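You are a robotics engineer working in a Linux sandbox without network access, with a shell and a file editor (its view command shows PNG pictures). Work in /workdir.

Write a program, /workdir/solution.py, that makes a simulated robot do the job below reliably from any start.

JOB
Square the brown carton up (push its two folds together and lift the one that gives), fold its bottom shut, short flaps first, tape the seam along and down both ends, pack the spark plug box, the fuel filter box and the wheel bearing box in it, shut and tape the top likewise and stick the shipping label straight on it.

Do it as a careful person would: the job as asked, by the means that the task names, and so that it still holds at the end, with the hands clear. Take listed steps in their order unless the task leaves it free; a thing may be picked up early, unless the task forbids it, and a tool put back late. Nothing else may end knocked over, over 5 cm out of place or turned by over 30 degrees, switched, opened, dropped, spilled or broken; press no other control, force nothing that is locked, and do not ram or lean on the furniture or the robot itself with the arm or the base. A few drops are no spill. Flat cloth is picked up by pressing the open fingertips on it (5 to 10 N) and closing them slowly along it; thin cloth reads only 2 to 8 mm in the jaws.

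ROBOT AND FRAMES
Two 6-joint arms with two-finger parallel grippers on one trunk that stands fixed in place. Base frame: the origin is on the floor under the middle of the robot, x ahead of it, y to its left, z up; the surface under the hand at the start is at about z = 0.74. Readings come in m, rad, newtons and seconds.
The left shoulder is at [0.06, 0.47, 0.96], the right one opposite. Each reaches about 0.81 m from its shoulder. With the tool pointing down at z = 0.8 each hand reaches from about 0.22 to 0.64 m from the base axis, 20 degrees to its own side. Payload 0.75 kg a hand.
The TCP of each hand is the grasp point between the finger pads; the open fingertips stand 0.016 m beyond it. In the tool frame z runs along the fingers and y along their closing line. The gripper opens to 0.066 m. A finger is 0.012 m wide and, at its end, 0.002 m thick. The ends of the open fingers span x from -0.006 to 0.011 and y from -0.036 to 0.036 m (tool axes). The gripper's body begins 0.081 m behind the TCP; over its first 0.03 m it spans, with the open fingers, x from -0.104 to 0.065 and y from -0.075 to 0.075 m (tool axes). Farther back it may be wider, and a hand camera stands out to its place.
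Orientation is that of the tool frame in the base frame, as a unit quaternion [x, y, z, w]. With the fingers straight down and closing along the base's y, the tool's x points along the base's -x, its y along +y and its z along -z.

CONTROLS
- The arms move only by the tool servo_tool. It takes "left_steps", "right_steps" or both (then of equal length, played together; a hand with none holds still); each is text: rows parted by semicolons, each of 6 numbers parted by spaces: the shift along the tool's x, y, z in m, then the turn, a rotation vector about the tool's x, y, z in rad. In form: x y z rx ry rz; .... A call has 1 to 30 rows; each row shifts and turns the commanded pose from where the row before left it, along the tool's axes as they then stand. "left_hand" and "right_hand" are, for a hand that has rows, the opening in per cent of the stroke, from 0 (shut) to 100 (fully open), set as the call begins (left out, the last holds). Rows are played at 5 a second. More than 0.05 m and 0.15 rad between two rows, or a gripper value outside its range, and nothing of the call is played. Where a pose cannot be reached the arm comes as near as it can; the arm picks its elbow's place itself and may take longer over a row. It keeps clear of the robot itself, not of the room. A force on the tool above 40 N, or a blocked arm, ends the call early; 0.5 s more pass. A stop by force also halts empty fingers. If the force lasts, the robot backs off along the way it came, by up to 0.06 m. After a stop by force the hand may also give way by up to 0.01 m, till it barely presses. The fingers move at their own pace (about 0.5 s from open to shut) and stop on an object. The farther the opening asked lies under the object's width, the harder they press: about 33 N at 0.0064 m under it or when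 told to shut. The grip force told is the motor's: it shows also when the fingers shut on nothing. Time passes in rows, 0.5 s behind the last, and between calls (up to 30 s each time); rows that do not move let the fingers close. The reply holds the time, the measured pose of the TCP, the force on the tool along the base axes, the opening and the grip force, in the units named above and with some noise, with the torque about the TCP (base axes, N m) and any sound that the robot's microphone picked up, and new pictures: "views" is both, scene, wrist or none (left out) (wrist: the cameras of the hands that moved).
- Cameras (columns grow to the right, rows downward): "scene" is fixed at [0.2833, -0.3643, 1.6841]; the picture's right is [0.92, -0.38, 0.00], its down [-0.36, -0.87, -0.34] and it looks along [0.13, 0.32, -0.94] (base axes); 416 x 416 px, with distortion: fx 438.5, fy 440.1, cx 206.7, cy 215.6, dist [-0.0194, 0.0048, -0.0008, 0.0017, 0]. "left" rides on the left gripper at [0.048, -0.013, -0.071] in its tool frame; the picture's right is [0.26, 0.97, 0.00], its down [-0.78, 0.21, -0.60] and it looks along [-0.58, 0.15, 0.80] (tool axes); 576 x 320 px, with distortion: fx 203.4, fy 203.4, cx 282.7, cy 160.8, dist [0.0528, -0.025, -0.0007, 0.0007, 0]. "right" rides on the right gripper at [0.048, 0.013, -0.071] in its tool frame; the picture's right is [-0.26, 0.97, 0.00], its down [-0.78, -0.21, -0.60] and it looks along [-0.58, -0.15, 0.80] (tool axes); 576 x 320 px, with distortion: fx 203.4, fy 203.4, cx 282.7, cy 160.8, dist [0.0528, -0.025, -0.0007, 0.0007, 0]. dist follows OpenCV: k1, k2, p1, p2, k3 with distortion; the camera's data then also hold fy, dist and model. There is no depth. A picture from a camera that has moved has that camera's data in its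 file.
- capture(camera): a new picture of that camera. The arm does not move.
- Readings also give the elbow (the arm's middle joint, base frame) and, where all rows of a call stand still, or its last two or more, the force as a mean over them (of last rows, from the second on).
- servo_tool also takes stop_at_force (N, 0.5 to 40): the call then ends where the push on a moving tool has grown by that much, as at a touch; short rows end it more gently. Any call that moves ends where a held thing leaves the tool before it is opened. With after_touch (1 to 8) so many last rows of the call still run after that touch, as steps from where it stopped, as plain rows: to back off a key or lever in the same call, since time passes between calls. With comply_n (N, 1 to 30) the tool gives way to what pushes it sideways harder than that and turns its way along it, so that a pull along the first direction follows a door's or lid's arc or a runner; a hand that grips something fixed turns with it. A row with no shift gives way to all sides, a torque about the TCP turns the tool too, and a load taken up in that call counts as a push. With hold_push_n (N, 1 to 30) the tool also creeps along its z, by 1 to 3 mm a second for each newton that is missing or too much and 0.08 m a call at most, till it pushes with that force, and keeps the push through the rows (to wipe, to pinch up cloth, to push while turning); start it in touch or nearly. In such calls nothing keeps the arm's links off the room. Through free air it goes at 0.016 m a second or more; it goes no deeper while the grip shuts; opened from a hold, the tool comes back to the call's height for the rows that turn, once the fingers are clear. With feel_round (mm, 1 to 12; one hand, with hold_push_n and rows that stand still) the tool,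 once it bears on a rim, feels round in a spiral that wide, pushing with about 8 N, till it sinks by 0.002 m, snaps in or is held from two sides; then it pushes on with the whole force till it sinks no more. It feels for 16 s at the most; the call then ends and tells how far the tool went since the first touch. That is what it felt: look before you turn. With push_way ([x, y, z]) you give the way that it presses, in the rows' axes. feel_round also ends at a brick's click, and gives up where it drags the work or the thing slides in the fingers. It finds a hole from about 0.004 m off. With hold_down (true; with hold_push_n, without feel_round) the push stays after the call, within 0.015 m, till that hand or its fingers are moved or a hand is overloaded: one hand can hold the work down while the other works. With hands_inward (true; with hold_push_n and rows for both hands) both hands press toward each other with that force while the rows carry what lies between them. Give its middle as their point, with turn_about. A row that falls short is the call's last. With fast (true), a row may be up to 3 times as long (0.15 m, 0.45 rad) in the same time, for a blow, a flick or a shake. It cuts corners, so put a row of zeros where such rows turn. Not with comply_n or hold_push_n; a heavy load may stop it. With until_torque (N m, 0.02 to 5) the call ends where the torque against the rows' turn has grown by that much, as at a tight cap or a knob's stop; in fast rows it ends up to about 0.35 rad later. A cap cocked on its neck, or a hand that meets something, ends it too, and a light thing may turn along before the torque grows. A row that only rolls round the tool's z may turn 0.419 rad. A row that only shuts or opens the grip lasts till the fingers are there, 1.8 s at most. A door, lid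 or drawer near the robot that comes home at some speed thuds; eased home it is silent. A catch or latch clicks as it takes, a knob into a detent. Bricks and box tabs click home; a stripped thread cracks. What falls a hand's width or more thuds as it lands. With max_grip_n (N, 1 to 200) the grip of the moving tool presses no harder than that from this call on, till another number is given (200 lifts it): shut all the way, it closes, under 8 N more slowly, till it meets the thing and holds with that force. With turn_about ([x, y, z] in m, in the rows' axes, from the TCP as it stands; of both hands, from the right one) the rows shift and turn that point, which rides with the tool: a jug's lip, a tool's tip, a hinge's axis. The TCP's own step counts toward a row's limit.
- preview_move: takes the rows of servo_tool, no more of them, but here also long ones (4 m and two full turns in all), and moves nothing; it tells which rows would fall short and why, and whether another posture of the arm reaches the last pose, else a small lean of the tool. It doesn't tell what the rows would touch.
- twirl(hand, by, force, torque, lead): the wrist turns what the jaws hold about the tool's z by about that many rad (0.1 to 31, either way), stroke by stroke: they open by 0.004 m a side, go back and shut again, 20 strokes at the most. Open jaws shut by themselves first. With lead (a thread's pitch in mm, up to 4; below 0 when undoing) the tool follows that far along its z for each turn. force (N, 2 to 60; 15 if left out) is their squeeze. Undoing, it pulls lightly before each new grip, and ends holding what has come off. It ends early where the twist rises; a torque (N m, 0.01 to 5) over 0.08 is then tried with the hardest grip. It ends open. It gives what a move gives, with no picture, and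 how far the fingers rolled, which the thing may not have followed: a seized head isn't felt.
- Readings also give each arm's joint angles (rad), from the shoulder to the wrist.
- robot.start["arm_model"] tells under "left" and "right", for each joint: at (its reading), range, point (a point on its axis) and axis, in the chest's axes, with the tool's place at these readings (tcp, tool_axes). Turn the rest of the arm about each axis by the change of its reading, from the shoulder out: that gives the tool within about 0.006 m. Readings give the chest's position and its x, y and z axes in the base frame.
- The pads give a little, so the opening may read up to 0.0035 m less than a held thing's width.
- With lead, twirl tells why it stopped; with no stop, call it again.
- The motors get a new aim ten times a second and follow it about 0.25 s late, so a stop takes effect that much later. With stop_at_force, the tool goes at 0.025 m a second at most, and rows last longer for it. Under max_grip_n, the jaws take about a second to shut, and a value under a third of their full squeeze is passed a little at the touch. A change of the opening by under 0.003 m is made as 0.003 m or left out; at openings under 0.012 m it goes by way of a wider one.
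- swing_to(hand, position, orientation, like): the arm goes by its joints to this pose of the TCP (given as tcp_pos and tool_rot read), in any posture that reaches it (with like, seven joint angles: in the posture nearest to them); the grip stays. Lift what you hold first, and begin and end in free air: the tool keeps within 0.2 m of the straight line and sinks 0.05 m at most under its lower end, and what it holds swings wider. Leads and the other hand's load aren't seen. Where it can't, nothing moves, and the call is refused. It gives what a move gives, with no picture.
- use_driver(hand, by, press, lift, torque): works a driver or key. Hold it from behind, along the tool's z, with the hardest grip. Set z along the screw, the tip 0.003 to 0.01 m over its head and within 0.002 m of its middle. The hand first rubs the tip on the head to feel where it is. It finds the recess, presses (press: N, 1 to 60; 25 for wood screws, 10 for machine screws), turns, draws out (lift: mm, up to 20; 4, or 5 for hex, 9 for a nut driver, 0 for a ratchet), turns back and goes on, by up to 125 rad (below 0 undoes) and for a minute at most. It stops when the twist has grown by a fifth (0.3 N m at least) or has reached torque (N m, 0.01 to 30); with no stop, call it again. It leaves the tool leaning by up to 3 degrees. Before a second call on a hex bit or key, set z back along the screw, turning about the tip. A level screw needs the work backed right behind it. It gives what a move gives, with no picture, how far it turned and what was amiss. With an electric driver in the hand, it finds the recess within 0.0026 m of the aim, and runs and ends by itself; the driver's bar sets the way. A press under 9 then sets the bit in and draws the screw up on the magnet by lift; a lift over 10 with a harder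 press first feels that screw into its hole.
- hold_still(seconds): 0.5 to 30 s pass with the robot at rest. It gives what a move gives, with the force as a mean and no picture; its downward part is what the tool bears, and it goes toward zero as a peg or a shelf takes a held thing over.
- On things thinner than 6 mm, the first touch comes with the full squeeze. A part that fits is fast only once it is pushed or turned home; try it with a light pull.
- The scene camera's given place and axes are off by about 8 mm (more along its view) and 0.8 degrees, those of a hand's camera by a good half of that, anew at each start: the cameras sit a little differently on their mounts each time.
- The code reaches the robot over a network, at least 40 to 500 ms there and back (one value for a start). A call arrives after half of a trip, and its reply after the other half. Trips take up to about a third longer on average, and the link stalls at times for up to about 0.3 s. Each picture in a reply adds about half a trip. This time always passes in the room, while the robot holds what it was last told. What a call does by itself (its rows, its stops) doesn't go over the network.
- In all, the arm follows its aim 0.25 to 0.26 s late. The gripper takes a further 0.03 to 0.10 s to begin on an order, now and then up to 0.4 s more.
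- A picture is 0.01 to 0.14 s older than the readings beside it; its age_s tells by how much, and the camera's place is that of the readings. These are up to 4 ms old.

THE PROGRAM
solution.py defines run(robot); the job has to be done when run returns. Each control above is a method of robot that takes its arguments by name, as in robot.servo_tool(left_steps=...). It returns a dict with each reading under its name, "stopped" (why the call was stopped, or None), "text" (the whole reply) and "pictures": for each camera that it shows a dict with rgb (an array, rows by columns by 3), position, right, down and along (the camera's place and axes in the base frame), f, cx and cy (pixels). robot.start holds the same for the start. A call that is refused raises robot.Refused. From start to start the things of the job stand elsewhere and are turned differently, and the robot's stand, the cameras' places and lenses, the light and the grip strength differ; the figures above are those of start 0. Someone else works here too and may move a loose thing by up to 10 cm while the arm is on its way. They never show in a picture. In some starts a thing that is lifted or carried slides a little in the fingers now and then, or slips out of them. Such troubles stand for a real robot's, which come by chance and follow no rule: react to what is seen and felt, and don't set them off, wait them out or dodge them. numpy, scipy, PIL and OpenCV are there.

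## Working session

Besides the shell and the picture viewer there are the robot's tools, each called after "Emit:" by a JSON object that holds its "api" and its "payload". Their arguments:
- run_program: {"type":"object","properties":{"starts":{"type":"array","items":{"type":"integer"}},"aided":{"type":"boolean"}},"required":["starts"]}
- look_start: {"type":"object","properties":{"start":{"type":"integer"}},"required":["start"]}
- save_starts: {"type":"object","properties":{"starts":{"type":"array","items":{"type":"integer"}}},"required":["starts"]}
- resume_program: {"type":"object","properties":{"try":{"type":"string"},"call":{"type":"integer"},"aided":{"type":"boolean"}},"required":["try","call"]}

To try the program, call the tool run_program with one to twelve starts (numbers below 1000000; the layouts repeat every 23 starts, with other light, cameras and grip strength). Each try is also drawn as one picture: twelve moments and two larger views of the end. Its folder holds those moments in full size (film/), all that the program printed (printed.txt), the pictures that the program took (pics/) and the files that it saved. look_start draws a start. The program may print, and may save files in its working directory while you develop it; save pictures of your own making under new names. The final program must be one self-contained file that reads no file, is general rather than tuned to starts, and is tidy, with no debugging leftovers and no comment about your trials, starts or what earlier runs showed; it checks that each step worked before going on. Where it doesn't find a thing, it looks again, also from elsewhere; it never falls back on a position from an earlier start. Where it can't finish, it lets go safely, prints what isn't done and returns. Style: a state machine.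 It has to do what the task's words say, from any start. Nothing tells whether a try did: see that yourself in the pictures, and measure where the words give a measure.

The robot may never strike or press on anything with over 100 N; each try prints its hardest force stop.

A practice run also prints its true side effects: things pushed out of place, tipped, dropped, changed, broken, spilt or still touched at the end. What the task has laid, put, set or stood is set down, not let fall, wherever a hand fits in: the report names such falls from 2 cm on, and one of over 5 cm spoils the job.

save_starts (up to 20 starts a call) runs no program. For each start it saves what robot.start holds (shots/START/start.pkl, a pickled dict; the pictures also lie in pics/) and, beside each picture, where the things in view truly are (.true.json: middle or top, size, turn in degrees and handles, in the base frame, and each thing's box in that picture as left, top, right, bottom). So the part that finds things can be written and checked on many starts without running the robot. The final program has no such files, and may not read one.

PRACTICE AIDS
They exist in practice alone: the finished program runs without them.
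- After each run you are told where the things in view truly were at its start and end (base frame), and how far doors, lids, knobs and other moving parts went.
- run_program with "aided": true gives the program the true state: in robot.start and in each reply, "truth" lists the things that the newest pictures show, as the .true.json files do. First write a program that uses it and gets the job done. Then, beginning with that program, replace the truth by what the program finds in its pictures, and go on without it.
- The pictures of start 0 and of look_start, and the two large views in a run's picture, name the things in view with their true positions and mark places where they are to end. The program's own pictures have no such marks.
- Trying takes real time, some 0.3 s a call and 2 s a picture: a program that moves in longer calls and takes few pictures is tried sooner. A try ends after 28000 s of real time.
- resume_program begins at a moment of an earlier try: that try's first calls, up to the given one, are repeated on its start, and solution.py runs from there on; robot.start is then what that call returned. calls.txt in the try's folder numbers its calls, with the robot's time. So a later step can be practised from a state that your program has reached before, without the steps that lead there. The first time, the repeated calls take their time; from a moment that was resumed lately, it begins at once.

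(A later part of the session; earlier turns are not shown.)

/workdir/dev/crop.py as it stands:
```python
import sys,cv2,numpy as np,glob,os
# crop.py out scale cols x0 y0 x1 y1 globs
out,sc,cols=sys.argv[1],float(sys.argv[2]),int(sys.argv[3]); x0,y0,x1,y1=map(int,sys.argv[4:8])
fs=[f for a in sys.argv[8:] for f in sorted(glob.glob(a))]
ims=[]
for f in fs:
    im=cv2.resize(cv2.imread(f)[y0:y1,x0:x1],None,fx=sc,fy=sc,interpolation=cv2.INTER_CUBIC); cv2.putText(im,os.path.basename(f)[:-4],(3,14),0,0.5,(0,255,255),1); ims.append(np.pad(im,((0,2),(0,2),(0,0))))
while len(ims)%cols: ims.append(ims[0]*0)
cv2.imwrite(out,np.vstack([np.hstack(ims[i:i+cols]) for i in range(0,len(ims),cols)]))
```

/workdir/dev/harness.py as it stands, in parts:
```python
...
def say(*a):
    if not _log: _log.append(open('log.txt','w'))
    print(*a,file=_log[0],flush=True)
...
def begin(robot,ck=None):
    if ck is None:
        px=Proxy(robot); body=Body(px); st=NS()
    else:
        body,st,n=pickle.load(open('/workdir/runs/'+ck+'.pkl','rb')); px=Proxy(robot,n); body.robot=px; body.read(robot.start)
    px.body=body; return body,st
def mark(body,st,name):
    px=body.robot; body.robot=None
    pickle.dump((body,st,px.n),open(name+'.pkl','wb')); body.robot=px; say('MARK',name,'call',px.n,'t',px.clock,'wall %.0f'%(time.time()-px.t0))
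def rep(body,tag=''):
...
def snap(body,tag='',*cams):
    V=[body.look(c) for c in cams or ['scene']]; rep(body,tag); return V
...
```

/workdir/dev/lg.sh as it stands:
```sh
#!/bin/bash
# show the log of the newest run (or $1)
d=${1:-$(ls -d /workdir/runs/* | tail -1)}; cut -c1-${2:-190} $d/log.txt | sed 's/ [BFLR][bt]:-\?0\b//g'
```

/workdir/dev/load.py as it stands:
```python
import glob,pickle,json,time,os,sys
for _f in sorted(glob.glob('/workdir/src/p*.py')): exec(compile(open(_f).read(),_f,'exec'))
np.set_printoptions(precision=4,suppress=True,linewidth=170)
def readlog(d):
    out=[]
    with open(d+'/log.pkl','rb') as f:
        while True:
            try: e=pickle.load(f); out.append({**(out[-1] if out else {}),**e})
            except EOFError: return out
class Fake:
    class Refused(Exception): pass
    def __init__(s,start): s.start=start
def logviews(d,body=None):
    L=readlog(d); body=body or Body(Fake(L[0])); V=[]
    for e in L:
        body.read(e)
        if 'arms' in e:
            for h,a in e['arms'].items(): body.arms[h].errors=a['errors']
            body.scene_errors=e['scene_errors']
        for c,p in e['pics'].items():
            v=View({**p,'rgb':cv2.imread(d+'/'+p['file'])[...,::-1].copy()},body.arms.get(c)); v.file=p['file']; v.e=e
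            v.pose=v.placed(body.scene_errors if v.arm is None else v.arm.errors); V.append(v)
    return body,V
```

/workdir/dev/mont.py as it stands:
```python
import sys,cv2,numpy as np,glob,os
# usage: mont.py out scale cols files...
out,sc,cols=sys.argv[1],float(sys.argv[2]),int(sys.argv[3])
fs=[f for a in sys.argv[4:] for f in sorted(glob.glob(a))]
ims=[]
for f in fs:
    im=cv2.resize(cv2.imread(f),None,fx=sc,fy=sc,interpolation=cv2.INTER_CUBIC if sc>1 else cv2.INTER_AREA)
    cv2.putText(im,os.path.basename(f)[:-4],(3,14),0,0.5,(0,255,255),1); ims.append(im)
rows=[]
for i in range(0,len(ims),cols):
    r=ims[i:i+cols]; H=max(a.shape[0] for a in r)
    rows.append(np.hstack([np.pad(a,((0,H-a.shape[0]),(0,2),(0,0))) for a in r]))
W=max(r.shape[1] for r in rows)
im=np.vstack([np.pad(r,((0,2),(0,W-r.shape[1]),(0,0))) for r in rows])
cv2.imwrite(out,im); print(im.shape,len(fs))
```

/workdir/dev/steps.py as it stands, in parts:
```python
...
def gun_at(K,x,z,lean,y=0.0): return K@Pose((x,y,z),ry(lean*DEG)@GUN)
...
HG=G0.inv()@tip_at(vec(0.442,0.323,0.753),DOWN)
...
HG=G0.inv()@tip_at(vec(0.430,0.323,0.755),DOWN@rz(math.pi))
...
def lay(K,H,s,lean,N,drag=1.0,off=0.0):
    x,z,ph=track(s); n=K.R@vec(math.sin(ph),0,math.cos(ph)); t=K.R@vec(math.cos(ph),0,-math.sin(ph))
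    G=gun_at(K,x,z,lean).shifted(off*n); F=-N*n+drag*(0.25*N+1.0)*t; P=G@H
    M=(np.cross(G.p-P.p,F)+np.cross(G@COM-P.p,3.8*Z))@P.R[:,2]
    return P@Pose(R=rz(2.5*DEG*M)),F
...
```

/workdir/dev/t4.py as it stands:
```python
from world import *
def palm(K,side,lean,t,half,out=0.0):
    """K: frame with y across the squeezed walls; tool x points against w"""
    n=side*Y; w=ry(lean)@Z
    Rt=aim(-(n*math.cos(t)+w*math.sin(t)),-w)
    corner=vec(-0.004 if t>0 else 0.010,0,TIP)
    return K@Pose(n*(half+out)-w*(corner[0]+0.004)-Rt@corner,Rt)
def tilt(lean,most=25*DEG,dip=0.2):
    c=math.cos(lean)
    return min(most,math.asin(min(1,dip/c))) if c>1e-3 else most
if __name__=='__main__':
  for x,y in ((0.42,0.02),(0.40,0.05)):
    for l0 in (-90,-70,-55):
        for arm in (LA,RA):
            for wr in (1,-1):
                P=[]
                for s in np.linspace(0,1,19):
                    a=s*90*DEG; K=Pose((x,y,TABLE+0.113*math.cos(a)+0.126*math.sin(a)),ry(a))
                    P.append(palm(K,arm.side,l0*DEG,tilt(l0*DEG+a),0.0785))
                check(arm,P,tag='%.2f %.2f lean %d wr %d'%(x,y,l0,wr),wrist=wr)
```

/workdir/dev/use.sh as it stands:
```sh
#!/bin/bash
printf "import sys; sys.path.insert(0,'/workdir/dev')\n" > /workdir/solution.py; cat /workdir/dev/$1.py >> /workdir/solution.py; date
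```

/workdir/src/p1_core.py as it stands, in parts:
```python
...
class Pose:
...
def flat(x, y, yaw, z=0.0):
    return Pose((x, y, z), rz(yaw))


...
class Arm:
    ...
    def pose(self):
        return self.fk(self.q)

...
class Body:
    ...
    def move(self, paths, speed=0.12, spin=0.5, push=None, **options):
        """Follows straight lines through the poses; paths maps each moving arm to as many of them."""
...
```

Emit:
{"api": "resume_program", "payload": {"try": "058_start20", "call": 221, "aided": true}}

```text
start 20: the program ran to its end; ended at 417 s after 31 calls; force stops 0; side effects: none; picture: runs/059_start20/film.png
truly, at the start (base frame, m): brown carton middle [0.465, 0.105, 0.742], turned -90.0 degrees; spark plug box middle [0.355, -0.325, 0.759], turned -90.0 degrees; brown carton inside top [0.42, 0.105, 0.818], turned -90.0 degrees; fuel filter box middle [0.43, -0.35, 0.763], turned -90.0 degrees; wheel bearing box middle [0.435, -0.24, 0.758], turned -90.0 degrees; shipping label middle [0.56, -0.315, 0.821], turned -90.0 degrees; spares board middle [0.48, -0.295, 0.743], turned -90.0 degrees; label feeder middle [0.586, -0.315, 0.783], turned -90.0 degrees; brown carton left bottom flap middle [0.38, 0.14, 0.748], turned to 0.0 degrees (shut 90.0, open 0.0); brown carton front bottom flap middle [0.376, 0.105, 0.742], turned to 0.0 degrees (shut 90.0, open 0.0); brown carton left wall middle [0.465, 0.14, 0.748], turned to 2.0 degrees (shut 90.0, open 0.0); brown carton back bottom flap middle [0.376, -0.045, 0.751], turned to 0.0 degrees (shut 90.0, open 0.0); brown carton back wall middle [0.465, -0.045, 0.751], turned to 178.0 degrees (shut 90.0, open 0.0); brown carton right bottom flap middle [0.38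, -0.08, 0.744], turned to -0.0 degrees (shut 90.0, open 0.0); brown carton left top flap middle [0.55, 0.14, 0.748], turned to 0.0 degrees (shut 90.0, open 0.0); brown carton front top flap middle [0.554, 0.105, 0.742], turned to 0.0 degrees (shut 90.0, open 0.0)
truly, at the end (base frame, m): brown carton middle [0.365, 0.107, 0.866], turned -145.0 degrees; spark plug box middle [0.355, -0.325, 0.759], turned -90.0 degrees; brown carton inside top [0.409, 0.044, 0.911], turned -145.0 degrees; fuel filter box middle [0.43, -0.35, 0.763], turned -90.0 degrees; wheel bearing box middle [0.435, -0.24, 0.758], turned -90.0 degrees; shipping label middle [0.56, -0.315, 0.821], turned -90.0 degrees; red tape gun middle [0.482, 0.338, 0.775], turned 0.0 degrees; tape gun board middle [0.48, 0.34, 0.743], turned -90.0 degrees; spares board middle [0.48, -0.295, 0.743], turned -90.0 degrees
truly, parts that move: brown carton left bottom flap turns from 90 (shut) to 0 (open) degrees: 0 at the start, 0 to 100.6 on the way, 100.6 at the end; brown carton front bottom flap turns from 90 (shut) to 0 (open) degrees: 0 at the start, 0 to 90.6 on the way, 90.5 at the end; brown carton left wall turns from 90 (shut) to 0 (open) degrees: 2 at the start, 2 to 87.5 on the way, 87.5 at the end; brown carton back bottom flap turns from 90 (shut) to 0 (open) degrees: 0 at the start, 0 to 90.5 on the way, 90.4 at the end; brown carton back wall turns from 90 (shut) to 0 (open) degrees: 178 at the start, 92.5 to 178 on the way, 92.5 at the end; brown carton right bottom flap turns from 90 (shut) to 0 (open) degrees: -0 at the start, -0 to 96.6 on the way, 96.6 at the end; brown carton left top flap turns from 90 (shut) to 0 (open) degrees: 0 at the start, 0 to 0 on the way, 0 at the end; brown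 carton front top flap turns from 90 (shut) to 0 (open) degrees: 0 at the start, 0 to 3 on the way, 2 at the end
```

```bash
cd /workdir && dev/lg.sh "" 190; d=$(ls -d runs/* | tail -1); python3 dev/mont.py v/a.png 0.9 4 "$d/p*_scene.png" "$d/p*_left.png" "$d/p*_right.png"
```

```text
224 off l e[0, -2, 6] F[-12, 3, -3] w22 r e[-2, 2, -4] F[0, 1, 14] w66 |  Bb:90 Bt:1 Bw:92 Fb:90 Ft:2 Lb:101 Lw:88 Rw:88 C[0.365, 0.107, 0.866] y-145 t90
     roller [ 0.1488 -0.003  -0.0079] off [-2.  0.  1.] ([0.581, 0.158, 0.997], -145.0, 91) w 0.0219
  #225 heard: snap
226 over l e[2, -2, 4] F[-9, -5, -2] w22 r e[-2, 2, -4] F[-1, 0, 14] w66 |  Bb:90 Bt:1 Bw:92 Fb:90 Lb:101 Lw:88 Rb:97 Rw:88 C[0.365, 0.107, 0.866] y-145 t90
     roller [0.3837 0.1924 0.1021] off [2. 0. 0.] ([0.483, 0.423, 0.918], 0.0, 85) w 0.0218
231 rim l e[2, 0, -1] F[-7, -4, 1] w22 r e[1, -1, 6] F[8, 5, -2] w66 |  Bb:90 Bt:1 Bw:92 Fb:90 Lb:101 Lw:88 Rb:97 Rw:88 C[0.365, 0.107, 0.866] y-145 t90
     roller [ 0.3852  0.1939 -0.003 ] off [3. 1. 0.] ([0.484, 0.425, 0.813], 0.0, 85) w 0.0218
233 flat l e[2, -2, 2] F[-12, 5, 2] w22 r e[2, -2, 7] F[7, 4, -1] w66 |  Bb:90 Bt:1 Bw:92 Fb:90 Lb:101 Lw:88 Rb:97 Rw:88 C[0.365, 0.107, 0.866] y-145 t90
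     roller [ 0.3141  0.0882 -0.0795] off [ 4.  0. -1.] ([0.484, 0.341, 0.781], 1.0, 6) w 0.0218
235 open l e[2, -2, 0] F[-7, 1, 3] w46 r e[2, -2, 7] F[7, 5, -1] w66 |  Bb:90 Bt:1 Bw:92 Fb:90 Lb:101 Lw:88 Rb:97 Rw:88 C[0.365, 0.107, 0.866] y-145 t90
     roller [ 0.3128  0.0863 -0.0814] off [ 1. -2. -5.] ([0.482, 0.338, 0.775], 0.0, 0) w 0.0457
238 clear l e[2, -2, 3] F[3, -1, -3] w66 r e[1, -2, 8] F[7, 4, -1] w66 |  Bb:90 Bt:1 Bw:92 Fb:90 Ft:2 C[0.365, 0.107, 0.866] y-145 t90
     roller [0.3196 0.0955 0.042 ] off [   1.  -13. -128.] ([0.482, 0.338, 0.775], 0.0, 0) w 0.0656
MARK back call 238 t 385.9 wall 41
244  l e[0, -2, 2] F[-17, 5, -2] w66 r e[1, -2, 11] F[5, 3, -1] w66 |  Bb:90 Bt:1 Bw:92 Fb:90 Ft:2 Lb:101 Lw:88 C[0.365, 0.107, 0.866] y-145 t90
250  l e[1, -1, 2] F[5, 1, 2] w66 r e[0, 0, -1] F[-5, -6, 1] w66 |  Bb:90 Bt:1 Bw:92 Fb:90 Ft:2 Lb:101 Lw:88 Rb:97 Rw:88 C[0.365, 0.107, 0.866] y-145 t90
252 rest l e[1, -1, 1] F[3, 2, 1] w66 r e[0, 0, -1] F[5, 0, 3] w66 |  C[0.365, 0.107, 0.866] y-145 t90
MARK rest call 252 t 416.7 wall 68
(1042, 2080, 3) 12
```

View /workdir/v/a.png

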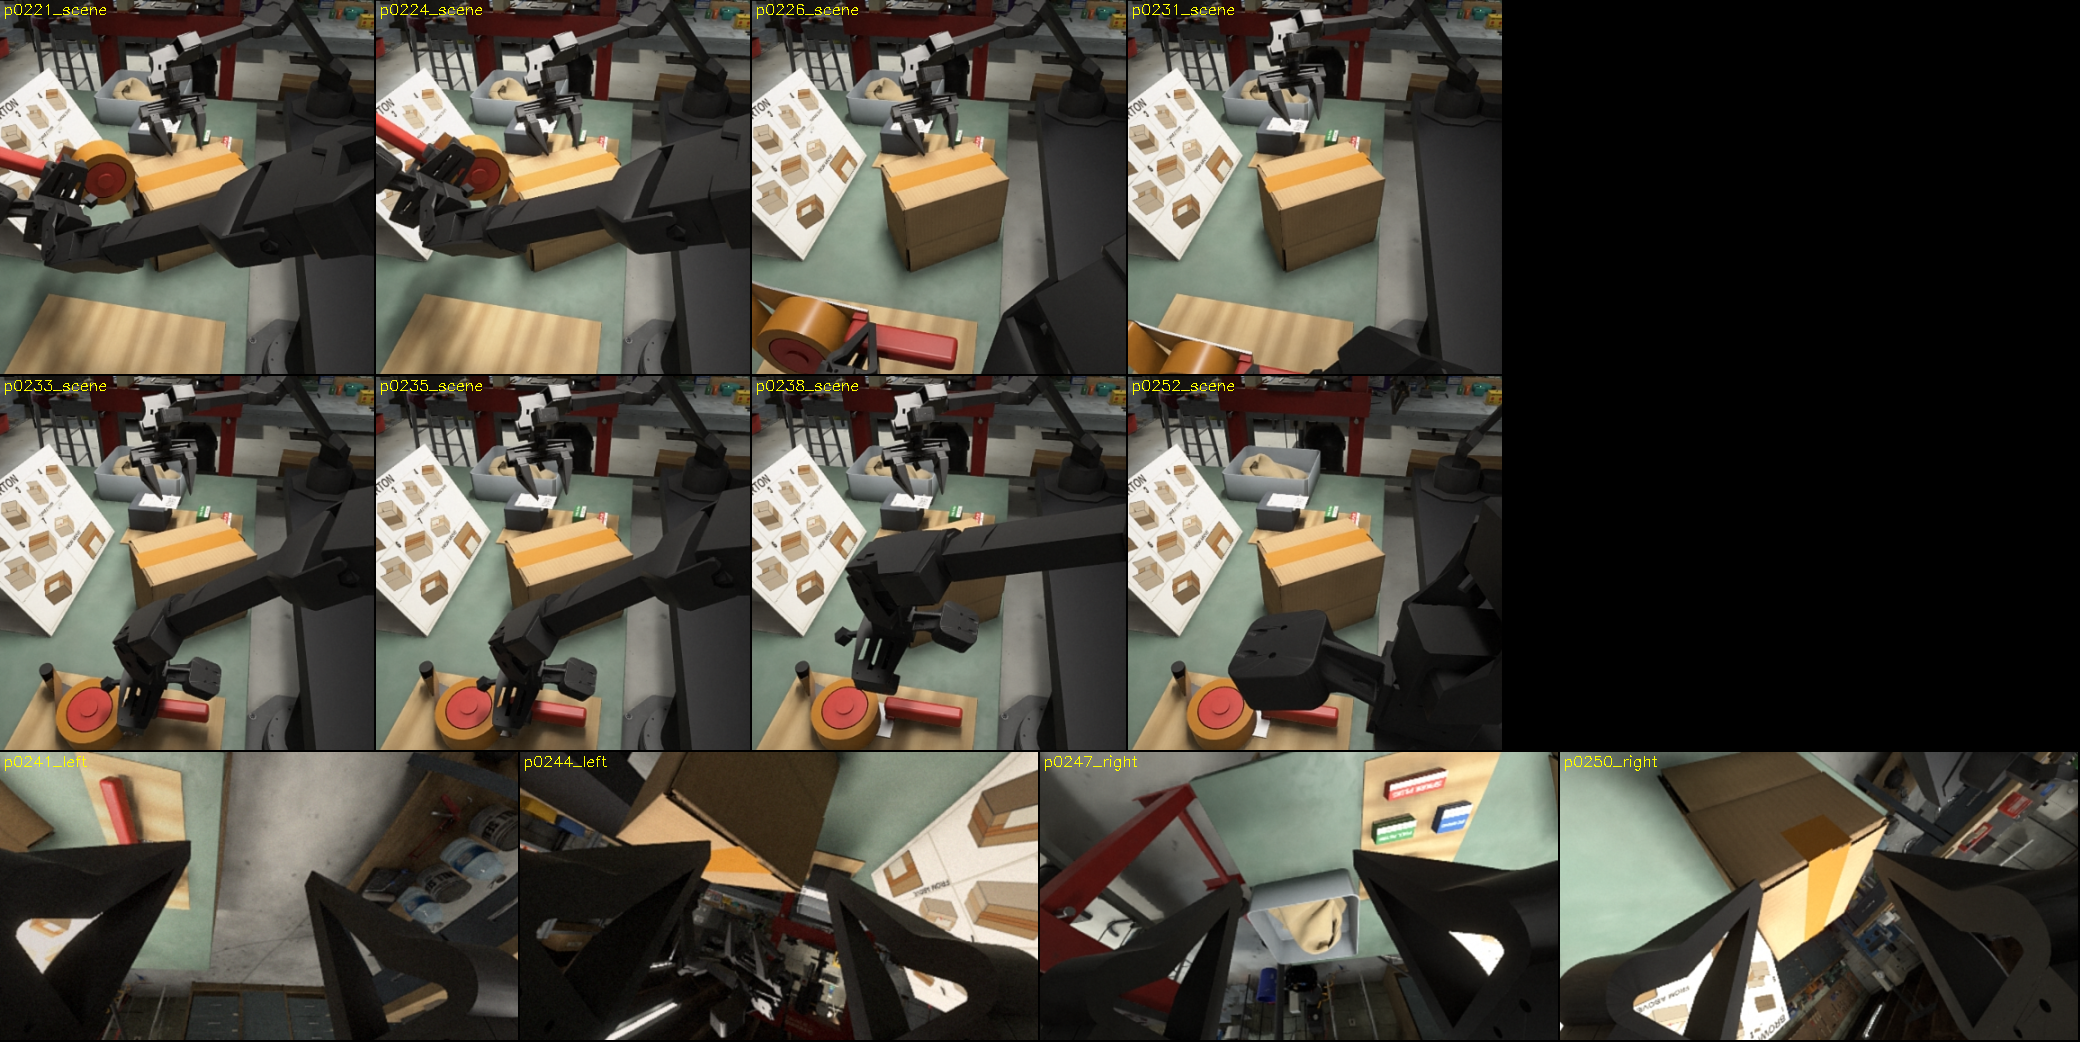

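```bash
cd /workdir && python3 - <<'E'
import cv2,numpy as np
def c(f,x,y,w=130,h=100,s=3,g=0.55):
    a=cv2.imread(f).astype(np.float32)/255
    a=a[y-h:y+h,x-w:x+w]**g
    return cv2.resize((a*255).astype(np.uint8),(780,600),interpolation=cv2.INTER_CUBIC)
R='/workdir/runs/059_start20/'
A=[c(R+'p0244_left.png',240,100),c(R+'p0250_right.png',260,110),c(R+'p0226_scene.png',190,220,78,60),c(R+'p0224_scene.png',160,210,78,60)]
cv2.imwrite('/workdir/v/a.png',np.vstack([np.hstack(A[:2]),np.hstack(A[2:])]))
E
```

```text
(no output)
```

View /workdir/v/a.png

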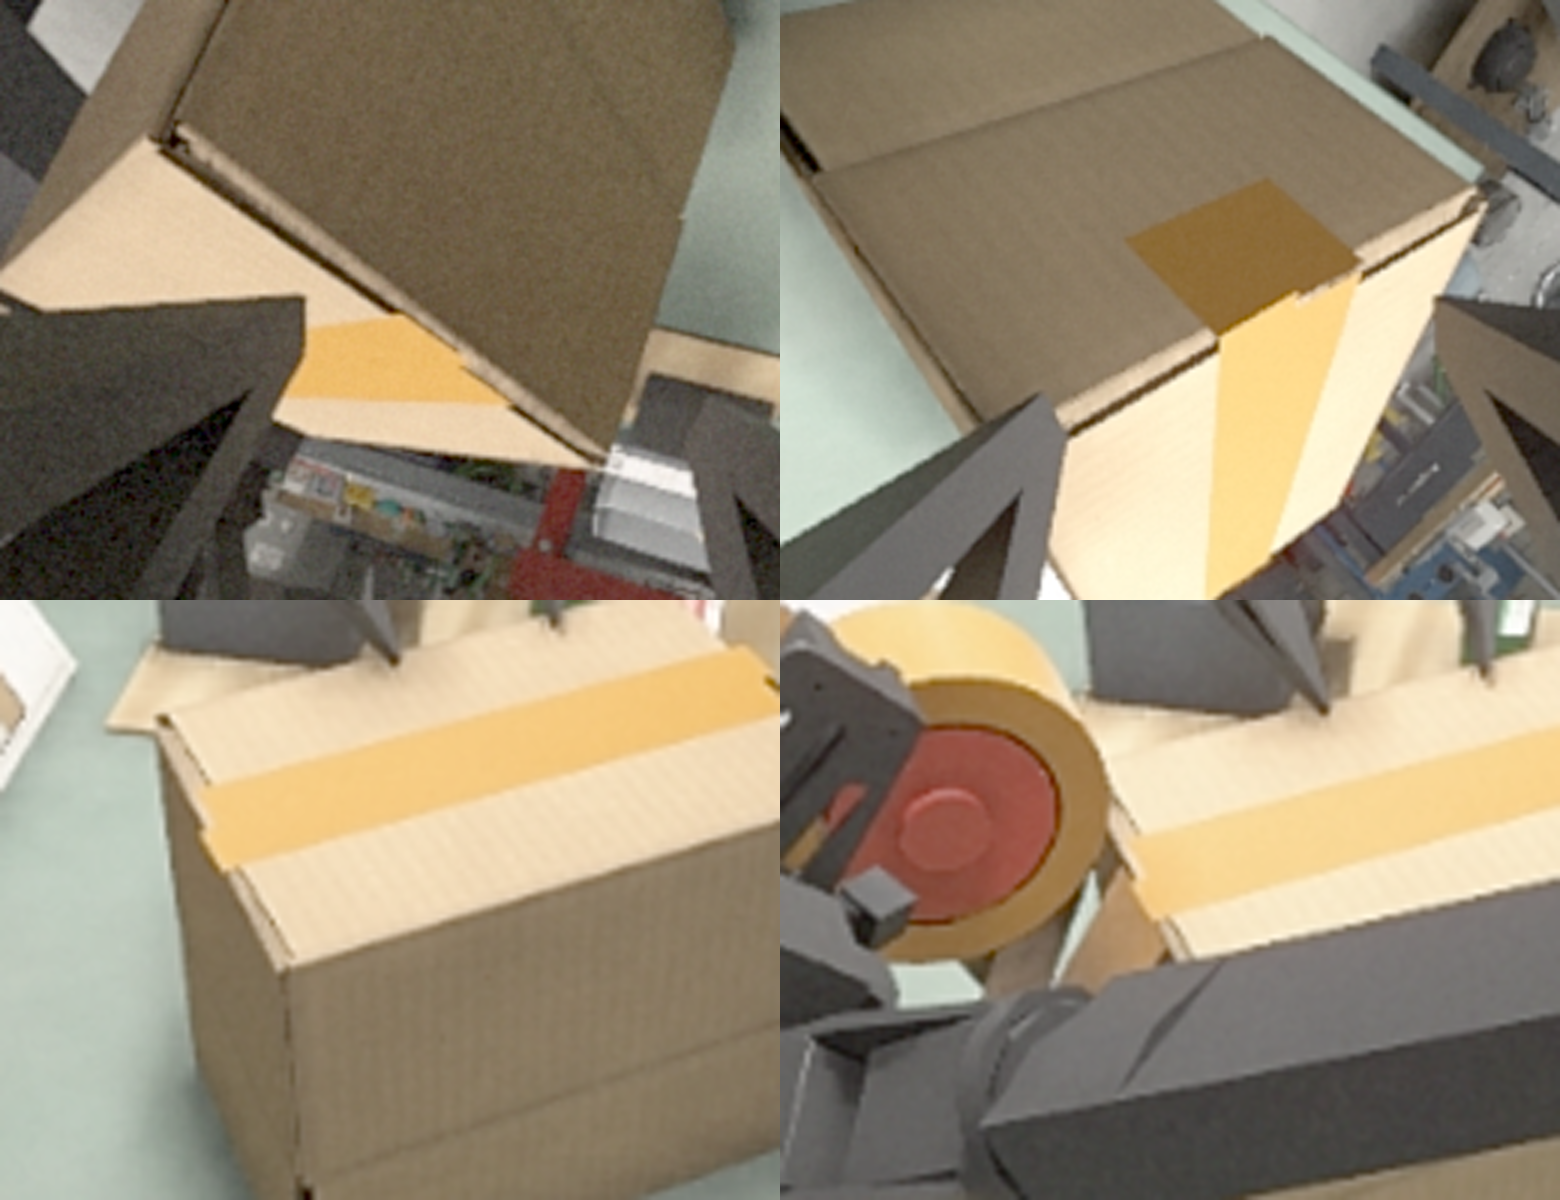

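```bash
cd /workdir && cat > dev/e28.py <<'E'
from harness import *
from steps import *
H=Pose((0,0,0.007))@HG
def gun(b,K):
    t=b.robot.fresh.get('red tape gun'); G=b.left.pose@H.inv(); k=K.inv()@G
    say('     roller',k.p.round(4),'lean %.1f'%(math.atan2(-k.R[0,0],-k.R[2,0])/DEG),'axis',k.R[:,2].round(3),'off',t and ((vec(*t['centre'])-G@vec(-0.141,0.05,0))*1000).round(),t and (t['yaw'],t['tilt']),'w',b.left.width)
@guarded
def run(robot):
    b,st=begin(robot,'058_start20/end'); L,R=b.left,b.right; P=(L,R); K=st.K
    def go(ks,speed=0.035,**kw):
        A=[lay(K,H,*k) for k in ks]; b.move({L:[a[0] for a in A]},speed=speed,spin=0.35,push={L:[a[1] for a in A]},**kw)
    def see(t): snap(b,t); gun(b,K)
    go([(0.1125,30,5,0.3),(0.117,36,5,0.3),(0.122,43,5,0.3),(0.127,50,5,0.3),(0.1315,54,5,0.3),(0.145,55,5,0.3)],0.02); see('corner')
    go([(0.15,55,8,0.3),(0.18,55,8,0.3)]); see('55,8')
    go([(0.18,65,6,0.3)]); rep(b,'65'); go([(0.18,75,6,0.3)]); see('75'); go([(0.21,75,6,0.3)]); see('75 down'); mark(b,st,'down')
    for th in (60,50,44,38,32):
        go([(0.21,th,5,0.3)]); rep(b,'lean %d'%th); gun(b,K)
    go([(0.21,42,0,0,0.025)]); b.move({L:gun_at(K,0.15,0.12,35)@H}); see('off')
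E
dev/use.sh e28
```

```text
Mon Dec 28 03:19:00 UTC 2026
```

Emit:
{"api": "resume_program", "payload": {"try": "058_start20", "call": 218, "aided": true}}

```text
start 20: the program ran to its end; ended at 376 s after 18 calls; force stops 0; side effects: pk gun is still touched; pk carton back bottom is still touched; picture: runs/060_start20/film.png
truly, at the start (base frame, m): brown carton middle [0.465, 0.105, 0.742], turned -90.0 degrees; spark plug box middle [0.355, -0.325, 0.759], turned -90.0 degrees; brown carton inside top [0.42, 0.105, 0.818], turned -90.0 degrees; fuel filter box middle [0.43, -0.35, 0.763], turned -90.0 degrees; wheel bearing box middle [0.435, -0.24, 0.758], turned -90.0 degrees; shipping label middle [0.56, -0.315, 0.821], turned -90.0 degrees; spares board middle [0.48, -0.295, 0.743], turned -90.0 degrees; label feeder middle [0.586, -0.315, 0.783], turned -90.0 degrees; brown carton left bottom flap middle [0.38, 0.14, 0.748], turned to 0.0 degrees (shut 90.0, open 0.0); brown carton front bottom flap middle [0.376, 0.105, 0.742], turned to 0.0 degrees (shut 90.0, open 0.0); brown carton left wall middle [0.465, 0.14, 0.748], turned to 2.0 degrees (shut 90.0, open 0.0); brown carton back bottom flap middle [0.376, -0.045, 0.751], turned to 0.0 degrees (shut 90.0, open 0.0); brown carton back wall middle [0.465, -0.045, 0.751], turned to 178.0 degrees (shut 90.0, open 0.0); brown carton right bottom flap middle [0.38, -0.08, 0.744], turned to -0.0 degrees (shut 90.0, open 0.0); brown carton left top flap middle [0.55, 0.14, 0.748], turned to 0.0 degrees (shut 90.0, open 0.0); brown carton front top flap middle [0.554, 0.105, 0.742], turned to 0.0 degrees (shut 90.0, open 0.0)
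truly, at the end (base frame, m): brown carton middle [0.368, 0.107, 0.866], turned -146.0 degrees; brown carton inside top [0.411, 0.043, 0.911], turned -146.0 degrees; brown carton back bottom flap middle [0.428, 0.008, 0.917], turned to 90.5 degrees (shut 90.0, open 0.0); brown carton back wall middle [0.449, -0.024, 0.866], turned to 92.6 degrees (shut 90.0, open 0.0); red tape gun middle [0.569, 0.149, 1.126], turned -142.0 degrees; brown carton front bottom flap middle [0.39, 0.075, 0.917], turned to 90.6 degrees (shut 90.0, open 0.0); brown carton left bottom flap middle [0.469, 0.085, 0.906], turned to 100.6 degrees (shut 90.0, open 0.0); brown carton back top flap middle [0.449, -0.023, 0.778], turned to 0.8 degrees (shut 90.0, open 0.0); brown carton left wall middle [0.501, 0.104, 0.866], turned to 87.4 degrees (shut 90.0, open 0.0); brown carton right top flap middle [0.316, -0.021, 0.782], turned to 0.1 degrees (shut 90.0, open 0.0); brown carton left top flap middle [0.501, 0.104, 0.782], turned to 0.0 degrees (shut 90.0, open 0.0); brown carton front top flap middle [0.369, 0.106, 0.778], turned to 2.0 degrees (shut 90.0, open 0.0); carton leaflet middle [0.785, -0.03, 0.873], turned -90.0 degrees; tape gun board middle [0.48, 0.34, 0.743], turned -90.0 degrees
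truly, parts that move: brown carton left bottom flap turns from 90 (shut) to 0 (open) degrees: 0 at the start, 0 to 100.6 on the way, 100.6 at the end; brown carton front bottom flap turns from 90 (shut) to 0 (open) degrees: 0 at the start, 0 to 90.6 on the way, 90.6 at the end; brown carton left wall turns from 90 (shut) to 0 (open) degrees: 2 at the start, 2 to 87.5 on the way, 87.4 at the end; brown carton back bottom flap turns from 90 (shut) to 0 (open) degrees: 0 at the start, 0 to 90.5 on the way, 90.5 at the end; brown carton back wall turns from 90 (shut) to 0 (open) degrees: 178 at the start, 92.5 to 178 on the way, 92.6 at the end; brown carton right bottom flap turns from 90 (shut) to 0 (open) degrees: -0 at the start, -0 to 96.6 on the way, 96.6 at the end; brown carton left top flap turns from 90 (shut) to 0 (open) degrees: 0 at the start, 0 to 0 on the way, 0 at the end; brown carton front top flap turns from 90 (shut) to 0 (open) degrees: 0 at the start, 0 to 3 on the way, 2 at the end
```

```bash
cd /workdir && dev/lg.sh "" 170; d=$(ls -d runs/* | tail -1); python3 dev/crop.py v/a.png 2 3 20 100 300 320 "$d/p*_scene.png"
```

```text
221 corner l e[-5, -11, 11] F[2, 0, 3] w22 r e[-2, 2, -4] F[-1, 0, 14] w66 |  Bb:90 Bw:93 Fb:91 Ft:2 Lw:87 C[0.368, 0.107, 0.866] y-146 t90
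     roller [ 0.1041 -0.0059  0.0631] lean 59.7 axis [ 0.019  1.    -0.021] off [-2. -2.  2.] (-145.0, 92) w 0.0218
  #222 heard: rip
223 55,8 l e[-7, -14, 16] F[4, 0, 6] w23 r e[-2, 2, -4] F[-2, 0, 14] w66 |  Bb:90 Bw:93 Fb:91 Ft:2 Lb:101 Lw:87 C[0.368, 0.107, 0.866] y-146 t90
     roller [ 0.0913 -0.0077  0.0468] lean 64.6 axis [ 0.023  0.999 -0.03 ] off [-2. -2.  8.] (-145.0, 92) w 0.0226
224 65 l e[-7, -16, 14] F[-11, 2, 4] w23 r e[-2, 2, -4] F[-1, 0, 14] w66 |  Bb:90 Bw:93 Fb:91 Ft:2 Lb:101 Lw:87 C[0.368, 0.107, 0.866] y-146 t90
  #225 heard: rip
226 75 l e[-7, -17, 14] F[-13, 2, 5] w23 r e[-2, 2, -4] F[0, -1, 14] w66 |  Bb:90 Bw:93 Fb:91 Lb:101 Lw:87 Rb:97 Rw:87 C[0.368, 0.107, 0.866] y-146 t90
     roller [ 0.1041 -0.0055  0.0359] lean 80.3 axis [ 0.033  0.999 -0.021] off [ 1. -0. 10.] (-146.0, 92) w 0.0231
228 75 down l e[-3, -13, 16] F[-11, 2, 7] w25 r e[-2, 2, -4] F[-1, -1, 14] w66 |  Bb:90 Bw:93 Fb:91 Lb:101 Lw:87 Rb:97 Rw:87 C[0.368, 0.107, 0.866] y-146 t90
     roller [ 0.1076 -0.0067  0.0142] lean 82.1 axis [ 0.022  0.999 -0.028] off [ 1. -0. 15.] (-145.0, 91) w 0.0253
MARK down call 228 t 362.7 wall 32
  #229 heard: rip
229 lean 60 l e[-2, -10, 17] F[11, -2, -2] w26 r e[-2, 2, -4] F[-1, -1, 15] w66 |  Bb:90 Bw:93 Fb:91 Lb:101 Lw:87 Rb:97 Rw:87 C[0.368, 0.107, 0.866] y-146 t90
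     roller [ 0.1028 -0.0082  0.0145] lean 67.9 axis [ 0.011  0.999 -0.03 ] off [-1. -2. 16.] (-144.0, 92) w 0.0257
  #230 heard: rip
230 lean 50 l e[-2, -9, 20] F[12, -1, 0] w26 r e[-3, 1, -4] F[-1, 0, 14] w66 |  Bb:90 Bw:93 Fb:91 Lb:101 Lw:87 Rb:97 Rw:87 C[0.368, 0.107, 0.866] y-146 t90
     roller [ 0.0968 -0.0096  0.0178] lean 59.0 axis [ 0.011  0.999 -0.039] off [-3. -2. 17.] (-144.0, 92) w 0.0257
231 lean 44 l e[-2, -8, 23] F[12, -1, 2] w26 r e[-3, 1, -4] F[-1, 1, 14] w66 |  Bb:90 Bw:93 Fb:91 Lb:101 Lw:87 Rb:97 Rw:87 C[0.368, 0.107, 0.866] y-146 t90
     roller [ 0.0941 -0.0105  0.0187] lean 53.4 axis [ 0.011  0.999 -0.045] off [-4. -2. 17.] (-144.0, 93) w 0.026
  #232 heard: rip
232 lean 38 l e[-2, -8, 24] F[11, -1, 2] w26 r e[-3, 1, -4] F[0, 0, 14] w66 |  Bb:90 Bw:93 Fb:91 Lb:101 Lw:87 Rb:97 Rw:87 C[0.368, 0.107, 0.866] y-146 t90
     roller [ 0.0903 -0.0118  0.0193] lean 48.2 axis [ 0.011  0.999 -0.051] off [-6. -3. 18.] (-143.0, 93) w 0.0265
233 lean 32 l e[-3, -7, 27] F[11, -2, 4] w27 r e[-3, 1, -4] F[0, -1, 14] w66 |  Bb:90 Bw:93 Fb:91 Lb:101 Lw:87 Rb:97 Rw:87 C[0.368, 0.107, 0.866] y-146 t90
     roller [ 0.0877 -0.012   0.0194] lean 42.5 axis [ 0.009  0.998 -0.055] off [-7. -4. 19.] (-143.0, 93) w 0.027
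  #234 heard: rip
  #235 heard: rip
236 off l e[1, -1, 1] F[0, 0, -11] w23 r e[-3, 1, -4] F[-1, 0, 14] w66 |  Bb:90 Bt:1 Bw:93 Fb:91 Ft:2 Lb:101 Lw:87 C[0.368, 0.107, 0.866] y-146 t90
     roller [ 0.1504 -0.0023  0.1211] lean 34.8 axis [-0.001  1.    -0.003] off [-0.  0. -5.] (-142.0, 92) w 0.023
```

View /workdir/v/a.png

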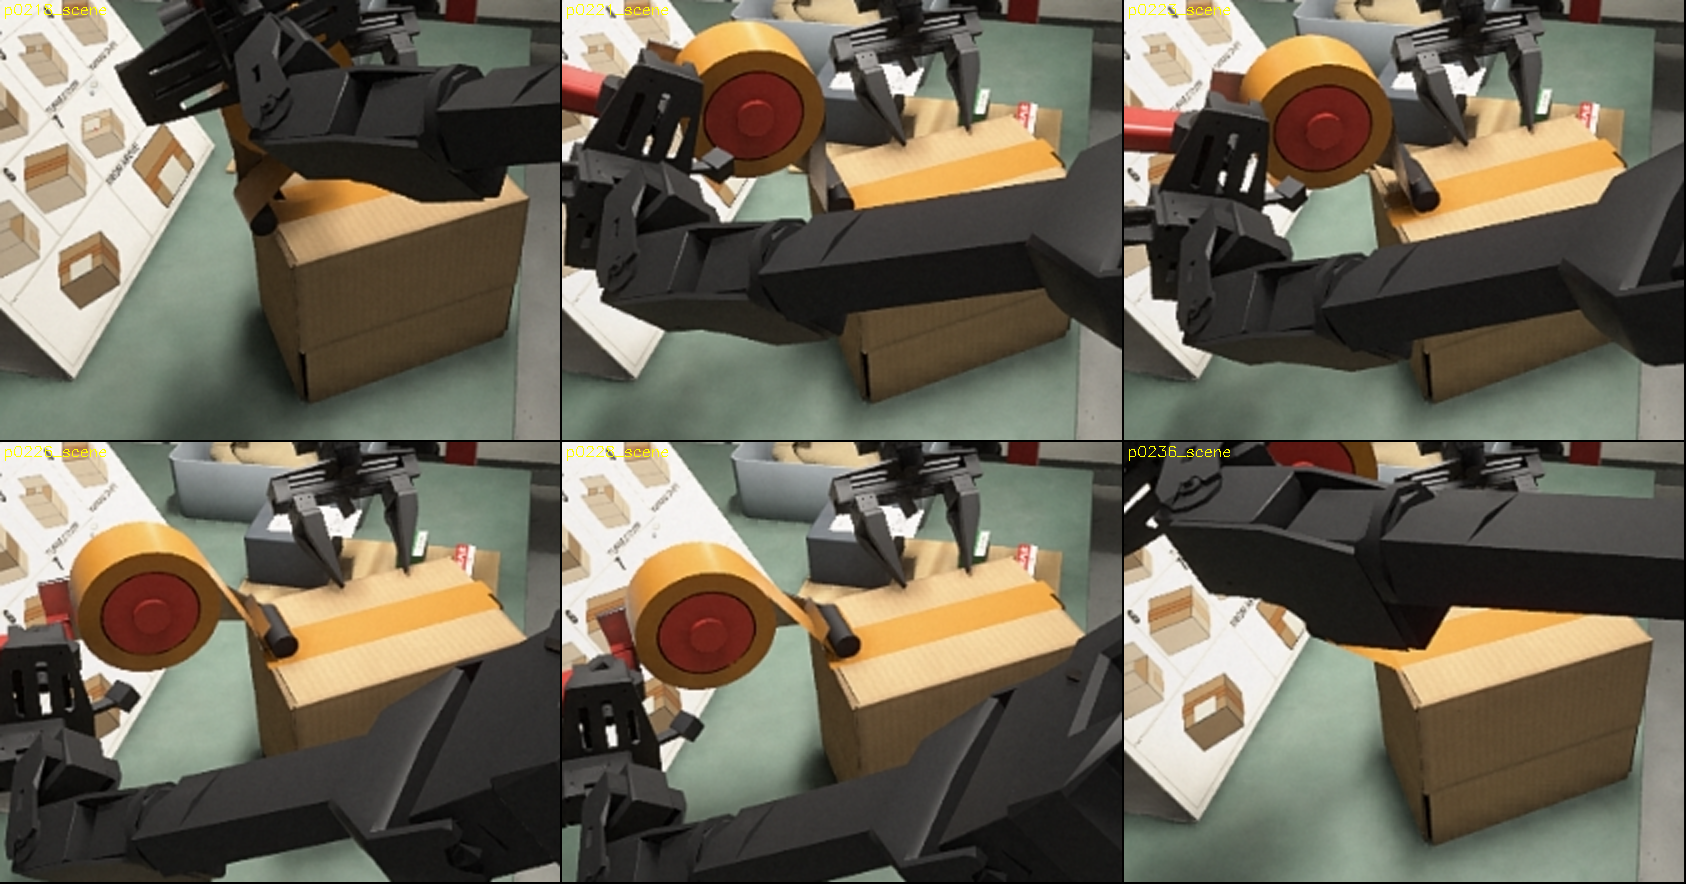

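```bash
cd /workdir && cat > dev/e29.py <<'E'
from harness import *
from steps import *
H=Pose((0,0,0.007))@HG
def gun(b,K):
    t=b.robot.fresh.get('red tape gun'); G=b.left.pose@H.inv(); k=K.inv()@G
    say('     roller',k.p.round(4),'lean %.1f'%(math.atan2(-k.R[0,0],-k.R[2,0])/DEG),'axis',k.R[:,2].round(3),'off',t and ((vec(*t['centre'])-G@vec(-0.141,0.05,0))*1000).round(),t and (t['yaw'],t['tilt']),'w',b.left.width)
@guarded
def run(robot):
    b,st=begin(robot,'058_start20/end'); L,R=b.left,b.right; P=(L,R); K=st.K
    def go(ks,speed=0.035,yaw=0,**kw):
        F=K@Pose((0.1135,0,0),rz(yaw*DEG))@Pose((-0.1135,0,0))
        A=[lay(F,H,*k) for k in ks]; b.move({L:[a[0] for a in A]},speed=speed,spin=0.35,push={L:[a[1] for a in A]},**kw)
    def see(t): snap(b,t); gun(b,K)
    go([(0.122,25,1,1,0.004),(0.1315,35,0,1,0.008),(0.14,55,0,1,0.008),(0.146,62,0,1,0.006)],0.02); see('corner'); mark(b,st,'corner')
    go([(0.146,62,4,0.5),(0.165,62,4,0.5)],0.02); see('62,4')
    go([(0.165,62,7,0.5),(0.175,62,7,0.5)],0.02); rep(b,'62,7'); gun(b,K)
    go([(0.175,62,7,0.5),(0.185,62,7,0.5)],0.02,yaw=-3.5); see('yaw')
    go([(0.185,72,7,0.5),(0.21,72,7,0.5)],0.02,yaw=-3.5); see('72'); mark(b,st,'down')
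    for th in (55,48,42,36,30):
        go([(0.21,th,4,0.3)],yaw=-3.5); rep(b,'lean %d'%th); gun(b,K)
    go([(0.21,42,0,0,0.025)]); b.move({L:[gun_at(K,0.15,0.09,35)@H,gun_at(flat(0.5,0.36,10*DEG),0,0.92,-30)@H]}); see('off')
E
dev/use.sh e29
```

```text
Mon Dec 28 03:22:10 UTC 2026
```

Emit:
{"api": "resume_program", "payload": {"try": "058_start20", "call": 218, "aided": true}}

```text
start 20: the program ran to its end; ended at 382 s after 18 calls; force stops 0; side effects: pk gun is still touched; pk carton back bottom is still touched; picture: runs/061_start20/film.png
truly, at the start (base frame, m): brown carton middle [0.465, 0.105, 0.742], turned -90.0 degrees; spark plug box middle [0.355, -0.325, 0.759], turned -90.0 degrees; brown carton inside top [0.42, 0.105, 0.818], turned -90.0 degrees; fuel filter box middle [0.43, -0.35, 0.763], turned -90.0 degrees; wheel bearing box middle [0.435, -0.24, 0.758], turned -90.0 degrees; shipping label middle [0.56, -0.315, 0.821], turned -90.0 degrees; spares board middle [0.48, -0.295, 0.743], turned -90.0 degrees; label feeder middle [0.586, -0.315, 0.783], turned -90.0 degrees; brown carton left bottom flap middle [0.38, 0.14, 0.748], turned to 0.0 degrees (shut 90.0, open 0.0); brown carton front bottom flap middle [0.376, 0.105, 0.742], turned to 0.0 degrees (shut 90.0, open 0.0); brown carton left wall middle [0.465, 0.14, 0.748], turned to 2.0 degrees (shut 90.0, open 0.0); brown carton back bottom flap middle [0.376, -0.045, 0.751], turned to 0.0 degrees (shut 90.0, open 0.0); brown carton back wall middle [0.465, -0.045, 0.751], turned to 178.0 degrees (shut 90.0, open 0.0); brown carton right bottom flap middle [0.38, -0.08, 0.744], turned to -0.0 degrees (shut 90.0, open 0.0); brown carton left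 top flap middle [0.55, 0.14, 0.748], turned to 0.0 degrees (shut 90.0, open 0.0); brown carton front top flap middle [0.554, 0.105, 0.742], turned to 0.0 degrees (shut 90.0, open 0.0)
truly, at the end (base frame, m): brown carton middle [0.363, 0.106, 0.866], turned -145.0 degrees; spark plug box middle [0.355, -0.325, 0.759], turned -90.0 degrees; brown carton inside top [0.407, 0.044, 0.911], turned -145.0 degrees; fuel filter box middle [0.43, -0.35, 0.763], turned -90.0 degrees; shipping label middle [0.56, -0.315, 0.821], turned -90.0 degrees; brown carton back bottom flap middle [0.424, 0.009, 0.917], turned to 90.4 degrees (shut 90.0, open 0.0); brown carton back wall middle [0.447, -0.022, 0.866], turned to 92.5 degrees (shut 90.0, open 0.0); red tape gun middle [0.392, 0.339, 1.017], turned 7.0 degrees; brown carton right bottom flap middle [0.345, -0.002, 0.909], turned to 96.6 degrees (shut 90.0, open 0.0); brown carton front bottom flap middle [0.385, 0.075, 0.917], turned to 90.5 degrees (shut 90.0, open 0.0); brown carton left bottom flap middle [0.464, 0.086, 0.906], turned to 100.6 degrees (shut 90.0, open 0.0); brown carton right wall middle [0.314, -0.023, 0.866], turned to 87.5 degrees (shut 90.0, open 0.0); brown carton back top flap middle [0.446, -0.022, 0.778], turned to 0.2 degrees (shut 90.0, open 0.0); brown carton left wall middle [0.496, 0.107, 0.866], turned to 87.5 degrees (shut 90.0, open 0.0); brown carton left top flap middle [0.496, 0.107, 0.782], turned to 0.0 degrees (shut 90.0, open 0.0); spares board middle [0.48, -0.295, 0.743], turned -90.0 degrees
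truly, parts that move: brown carton left bottom flap turns from 90 (shut) to 0 (open) degrees: 0 at the start, 0 to 100.6 on the way, 100.6 at the end; brown carton front bottom flap turns from 90 (shut) to 0 (open) degrees: 0 at the start, 0 to 90.6 on the way, 90.5 at the end; brown carton left wall turns from 90 (shut) to 0 (open) degrees: 2 at the start, 2 to 87.5 on the way, 87.5 at the end; brown carton back bottom flap turns from 90 (shut) to 0 (open) degrees: 0 at the start, 0 to 90.5 on the way, 90.4 at the end; brown carton back wall turns from 90 (shut) to 0 (open) degrees: 178 at the start, 92.5 to 178 on the way, 92.5 at the end; brown carton right bottom flap turns from 90 (shut) to 0 (open) degrees: -0 at the start, -0 to 96.6 on the way, 96.6 at the end; brown carton left top flap turns from 90 (shut) to 0 (open) degrees: 0 at the start, 0 to 0 on the way, 0 at the end; brown carton front top flap turns from 90 (shut) to 0 (open) degrees: 0 at the start, 0 to 2.4 on the way, 1.9 at the end
```

```bash
cd /workdir && dev/lg.sh "" 150; d=$(ls -d runs/* | tail -1); python3 dev/crop.py v/a.png 2.5 3 60 130 260 310 "$d/p*_scene.png"
```

```text
221 corner l e[1, -3, 4] F[-13, 3, -3] w22 r e[-2, 2, -4] F[-1, 0, 15] w66 |  Bb:90 Bw:93 Fb:90 Ft:2 Lb:101 Lw:87
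     roller [ 0.1331 -0.0031  0.0418] lean 61.1 axis [ 0.003  1.    -0.004] off [-2. -2.  2.] (-144.0, 91) w 0.0218
MARK corner call 221 t 355.1 wall 19
223 62,4 l e[0, -5, 5] F[6, 2, 0] w22 r e[-2, 2, -4] F[-2, 0, 14] w66 |  Bb:90 Bw:93 Fb:90 Ft:2 Lb:101 Lw:87 C[0.366, 0.107, 0.866] y-145 t9
     roller [ 0.1217 -0.0035  0.0273] lean 62.5 axis [ 0.007  1.    -0.006] off [-1. -1.  1.] (-145.0, 92) w 0.0218
  #224 heard: rip, rip
224 62,7 l e[-3, -10, 4] F[6, 3, 1] w22 r e[-2, 2, -4] F[-1, 0, 14] w66 |  Bb:90 Bw:93 Fb:90 Ft:2 Lb:101 Lw:88 C[0.366, 0.107, 0.866] y-145 
     roller [ 0.114  -0.0038  0.0198] lean 63.8 axis [ 0.018  1.    -0.002] off [-2. -1. -2.] (-146.0, 91) w 0.0224
226 yaw l e[-4, -11, 2] F[-7, 5, 0] w23 r e[-2, 2, -4] F[0, -1, 14] w66 |  Bb:90 Bw:92 Fb:90 Ft:2 Lb:101 Lw:88 C[0.366, 0.107, 0.866] y-145 
     roller [ 0.112  -0.0038  0.0084] lean 63.9 axis [0.081 0.997 0.003] off [-1. -1. -3.] (-150.0, 91) w 0.0228
228 72 l e[-3, -11, 1] F[-11, 4, 1] w23 r e[-2, 2, -4] F[-1, -1, 14] w66 |  Bb:90 Bw:92 Fb:90 Lb:101 Lw:88 Rb:97 Rw:88 C[0.366, 0.107, 0.866
     roller [ 0.1154 -0.0041 -0.019 ] lean 73.3 axis [0.084 0.996 0.001] off [-2. -2. -1.] (-150.0, 91) w 0.0228
MARK down call 228 t 365.6 wall 38
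229 lean 55 l e[-2, -10, -1] F[15, -3, -11] w23 r e[-3, 1, -4] F[-1, -1, 15] w66 |  Bb:90 Bw:92 Fb:90 Lb:101 Lw:88 Rb:97 Rw:88 C[0.366, 0.10
     roller [ 0.111  -0.0045 -0.0175] lean 58.0 axis [0.079 0.997 0.003] off [-2. -1. -3.] (-149.0, 91) w 0.0228
230 lean 48 l e[-2, -9, -2] F[15, -2, -10] w23 r e[-3, 1, -4] F[-1, 0, 14] w66 |  Bb:90 Bw:92 Fb:90 Lb:101 Lw:88 Rb:97 Rw:88 C[0.366, 0.107,
     roller [ 0.1103 -0.004  -0.0187] lean 51.2 axis [0.078 0.997 0.001] off [-1. -1. -3.] (-149.0, 91) w 0.0228
231 lean 42 l e[1, -4, 2] F[16, -1, -8] w23 r e[-3, 1, -4] F[0, 1, 14] w66 |  Bb:90 Bw:92 Fb:90 Lb:101 Lw:88 Rb:97 Rw:88 C[0.366, 0.107, 0.8
     roller [ 0.1148 -0.004  -0.0156] lean 45.2 axis [ 0.066  0.998 -0.001] off [-0.  0. -3.] (-148.0, 91) w 0.0228
232 lean 36 l e[4, 0, 7] F[17, 0, -7] w23 r e[-3, 1, -4] F[0, 0, 14] w66 |  Bb:90 Bw:92 Fb:90 Lb:101 Lw:88 Rb:97 Rw:88 C[0.366, 0.107, 0.866
     roller [ 0.1199 -0.0052 -0.0127] lean 38.8 axis [ 0.053  0.998 -0.013] off [ 0.  1. -3.] (-146.0, 92) w 0.023
233 lean 30 l e[6, 4, 10] F[17, 1, -4] w23 r e[-3, 1, -4] F[0, -1, 13] w66 |  Bb:90 Bw:92 Fb:90 Lb:101 Lw:88 Rb:97 Rw:88 C[0.363, 0.107, 0.8
     roller [ 0.1235 -0.0055 -0.0104] lean 32.9 axis [ 0.045  0.999 -0.02 ] off [ 1.  2. -4.] (-145.0, 92) w 0.023
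  #235 heard: snap
236 off l e[2, -3, 2] F[11, 0, -7] w22 r e[-3, 1, -4] F[-1, 0, 14] w66 |  Bb:90 Bw:92 Fb:90 Lb:101 Lw:88 Rb:97 Rw:88 C[0.363, 0.106, 0.866] 
     roller [0.2521 0.2075 0.0576] lean -28.4 axis [0.409 0.913 0.002] off [ 1.  2. -3.] (7.0, 91) w 0.0218
```

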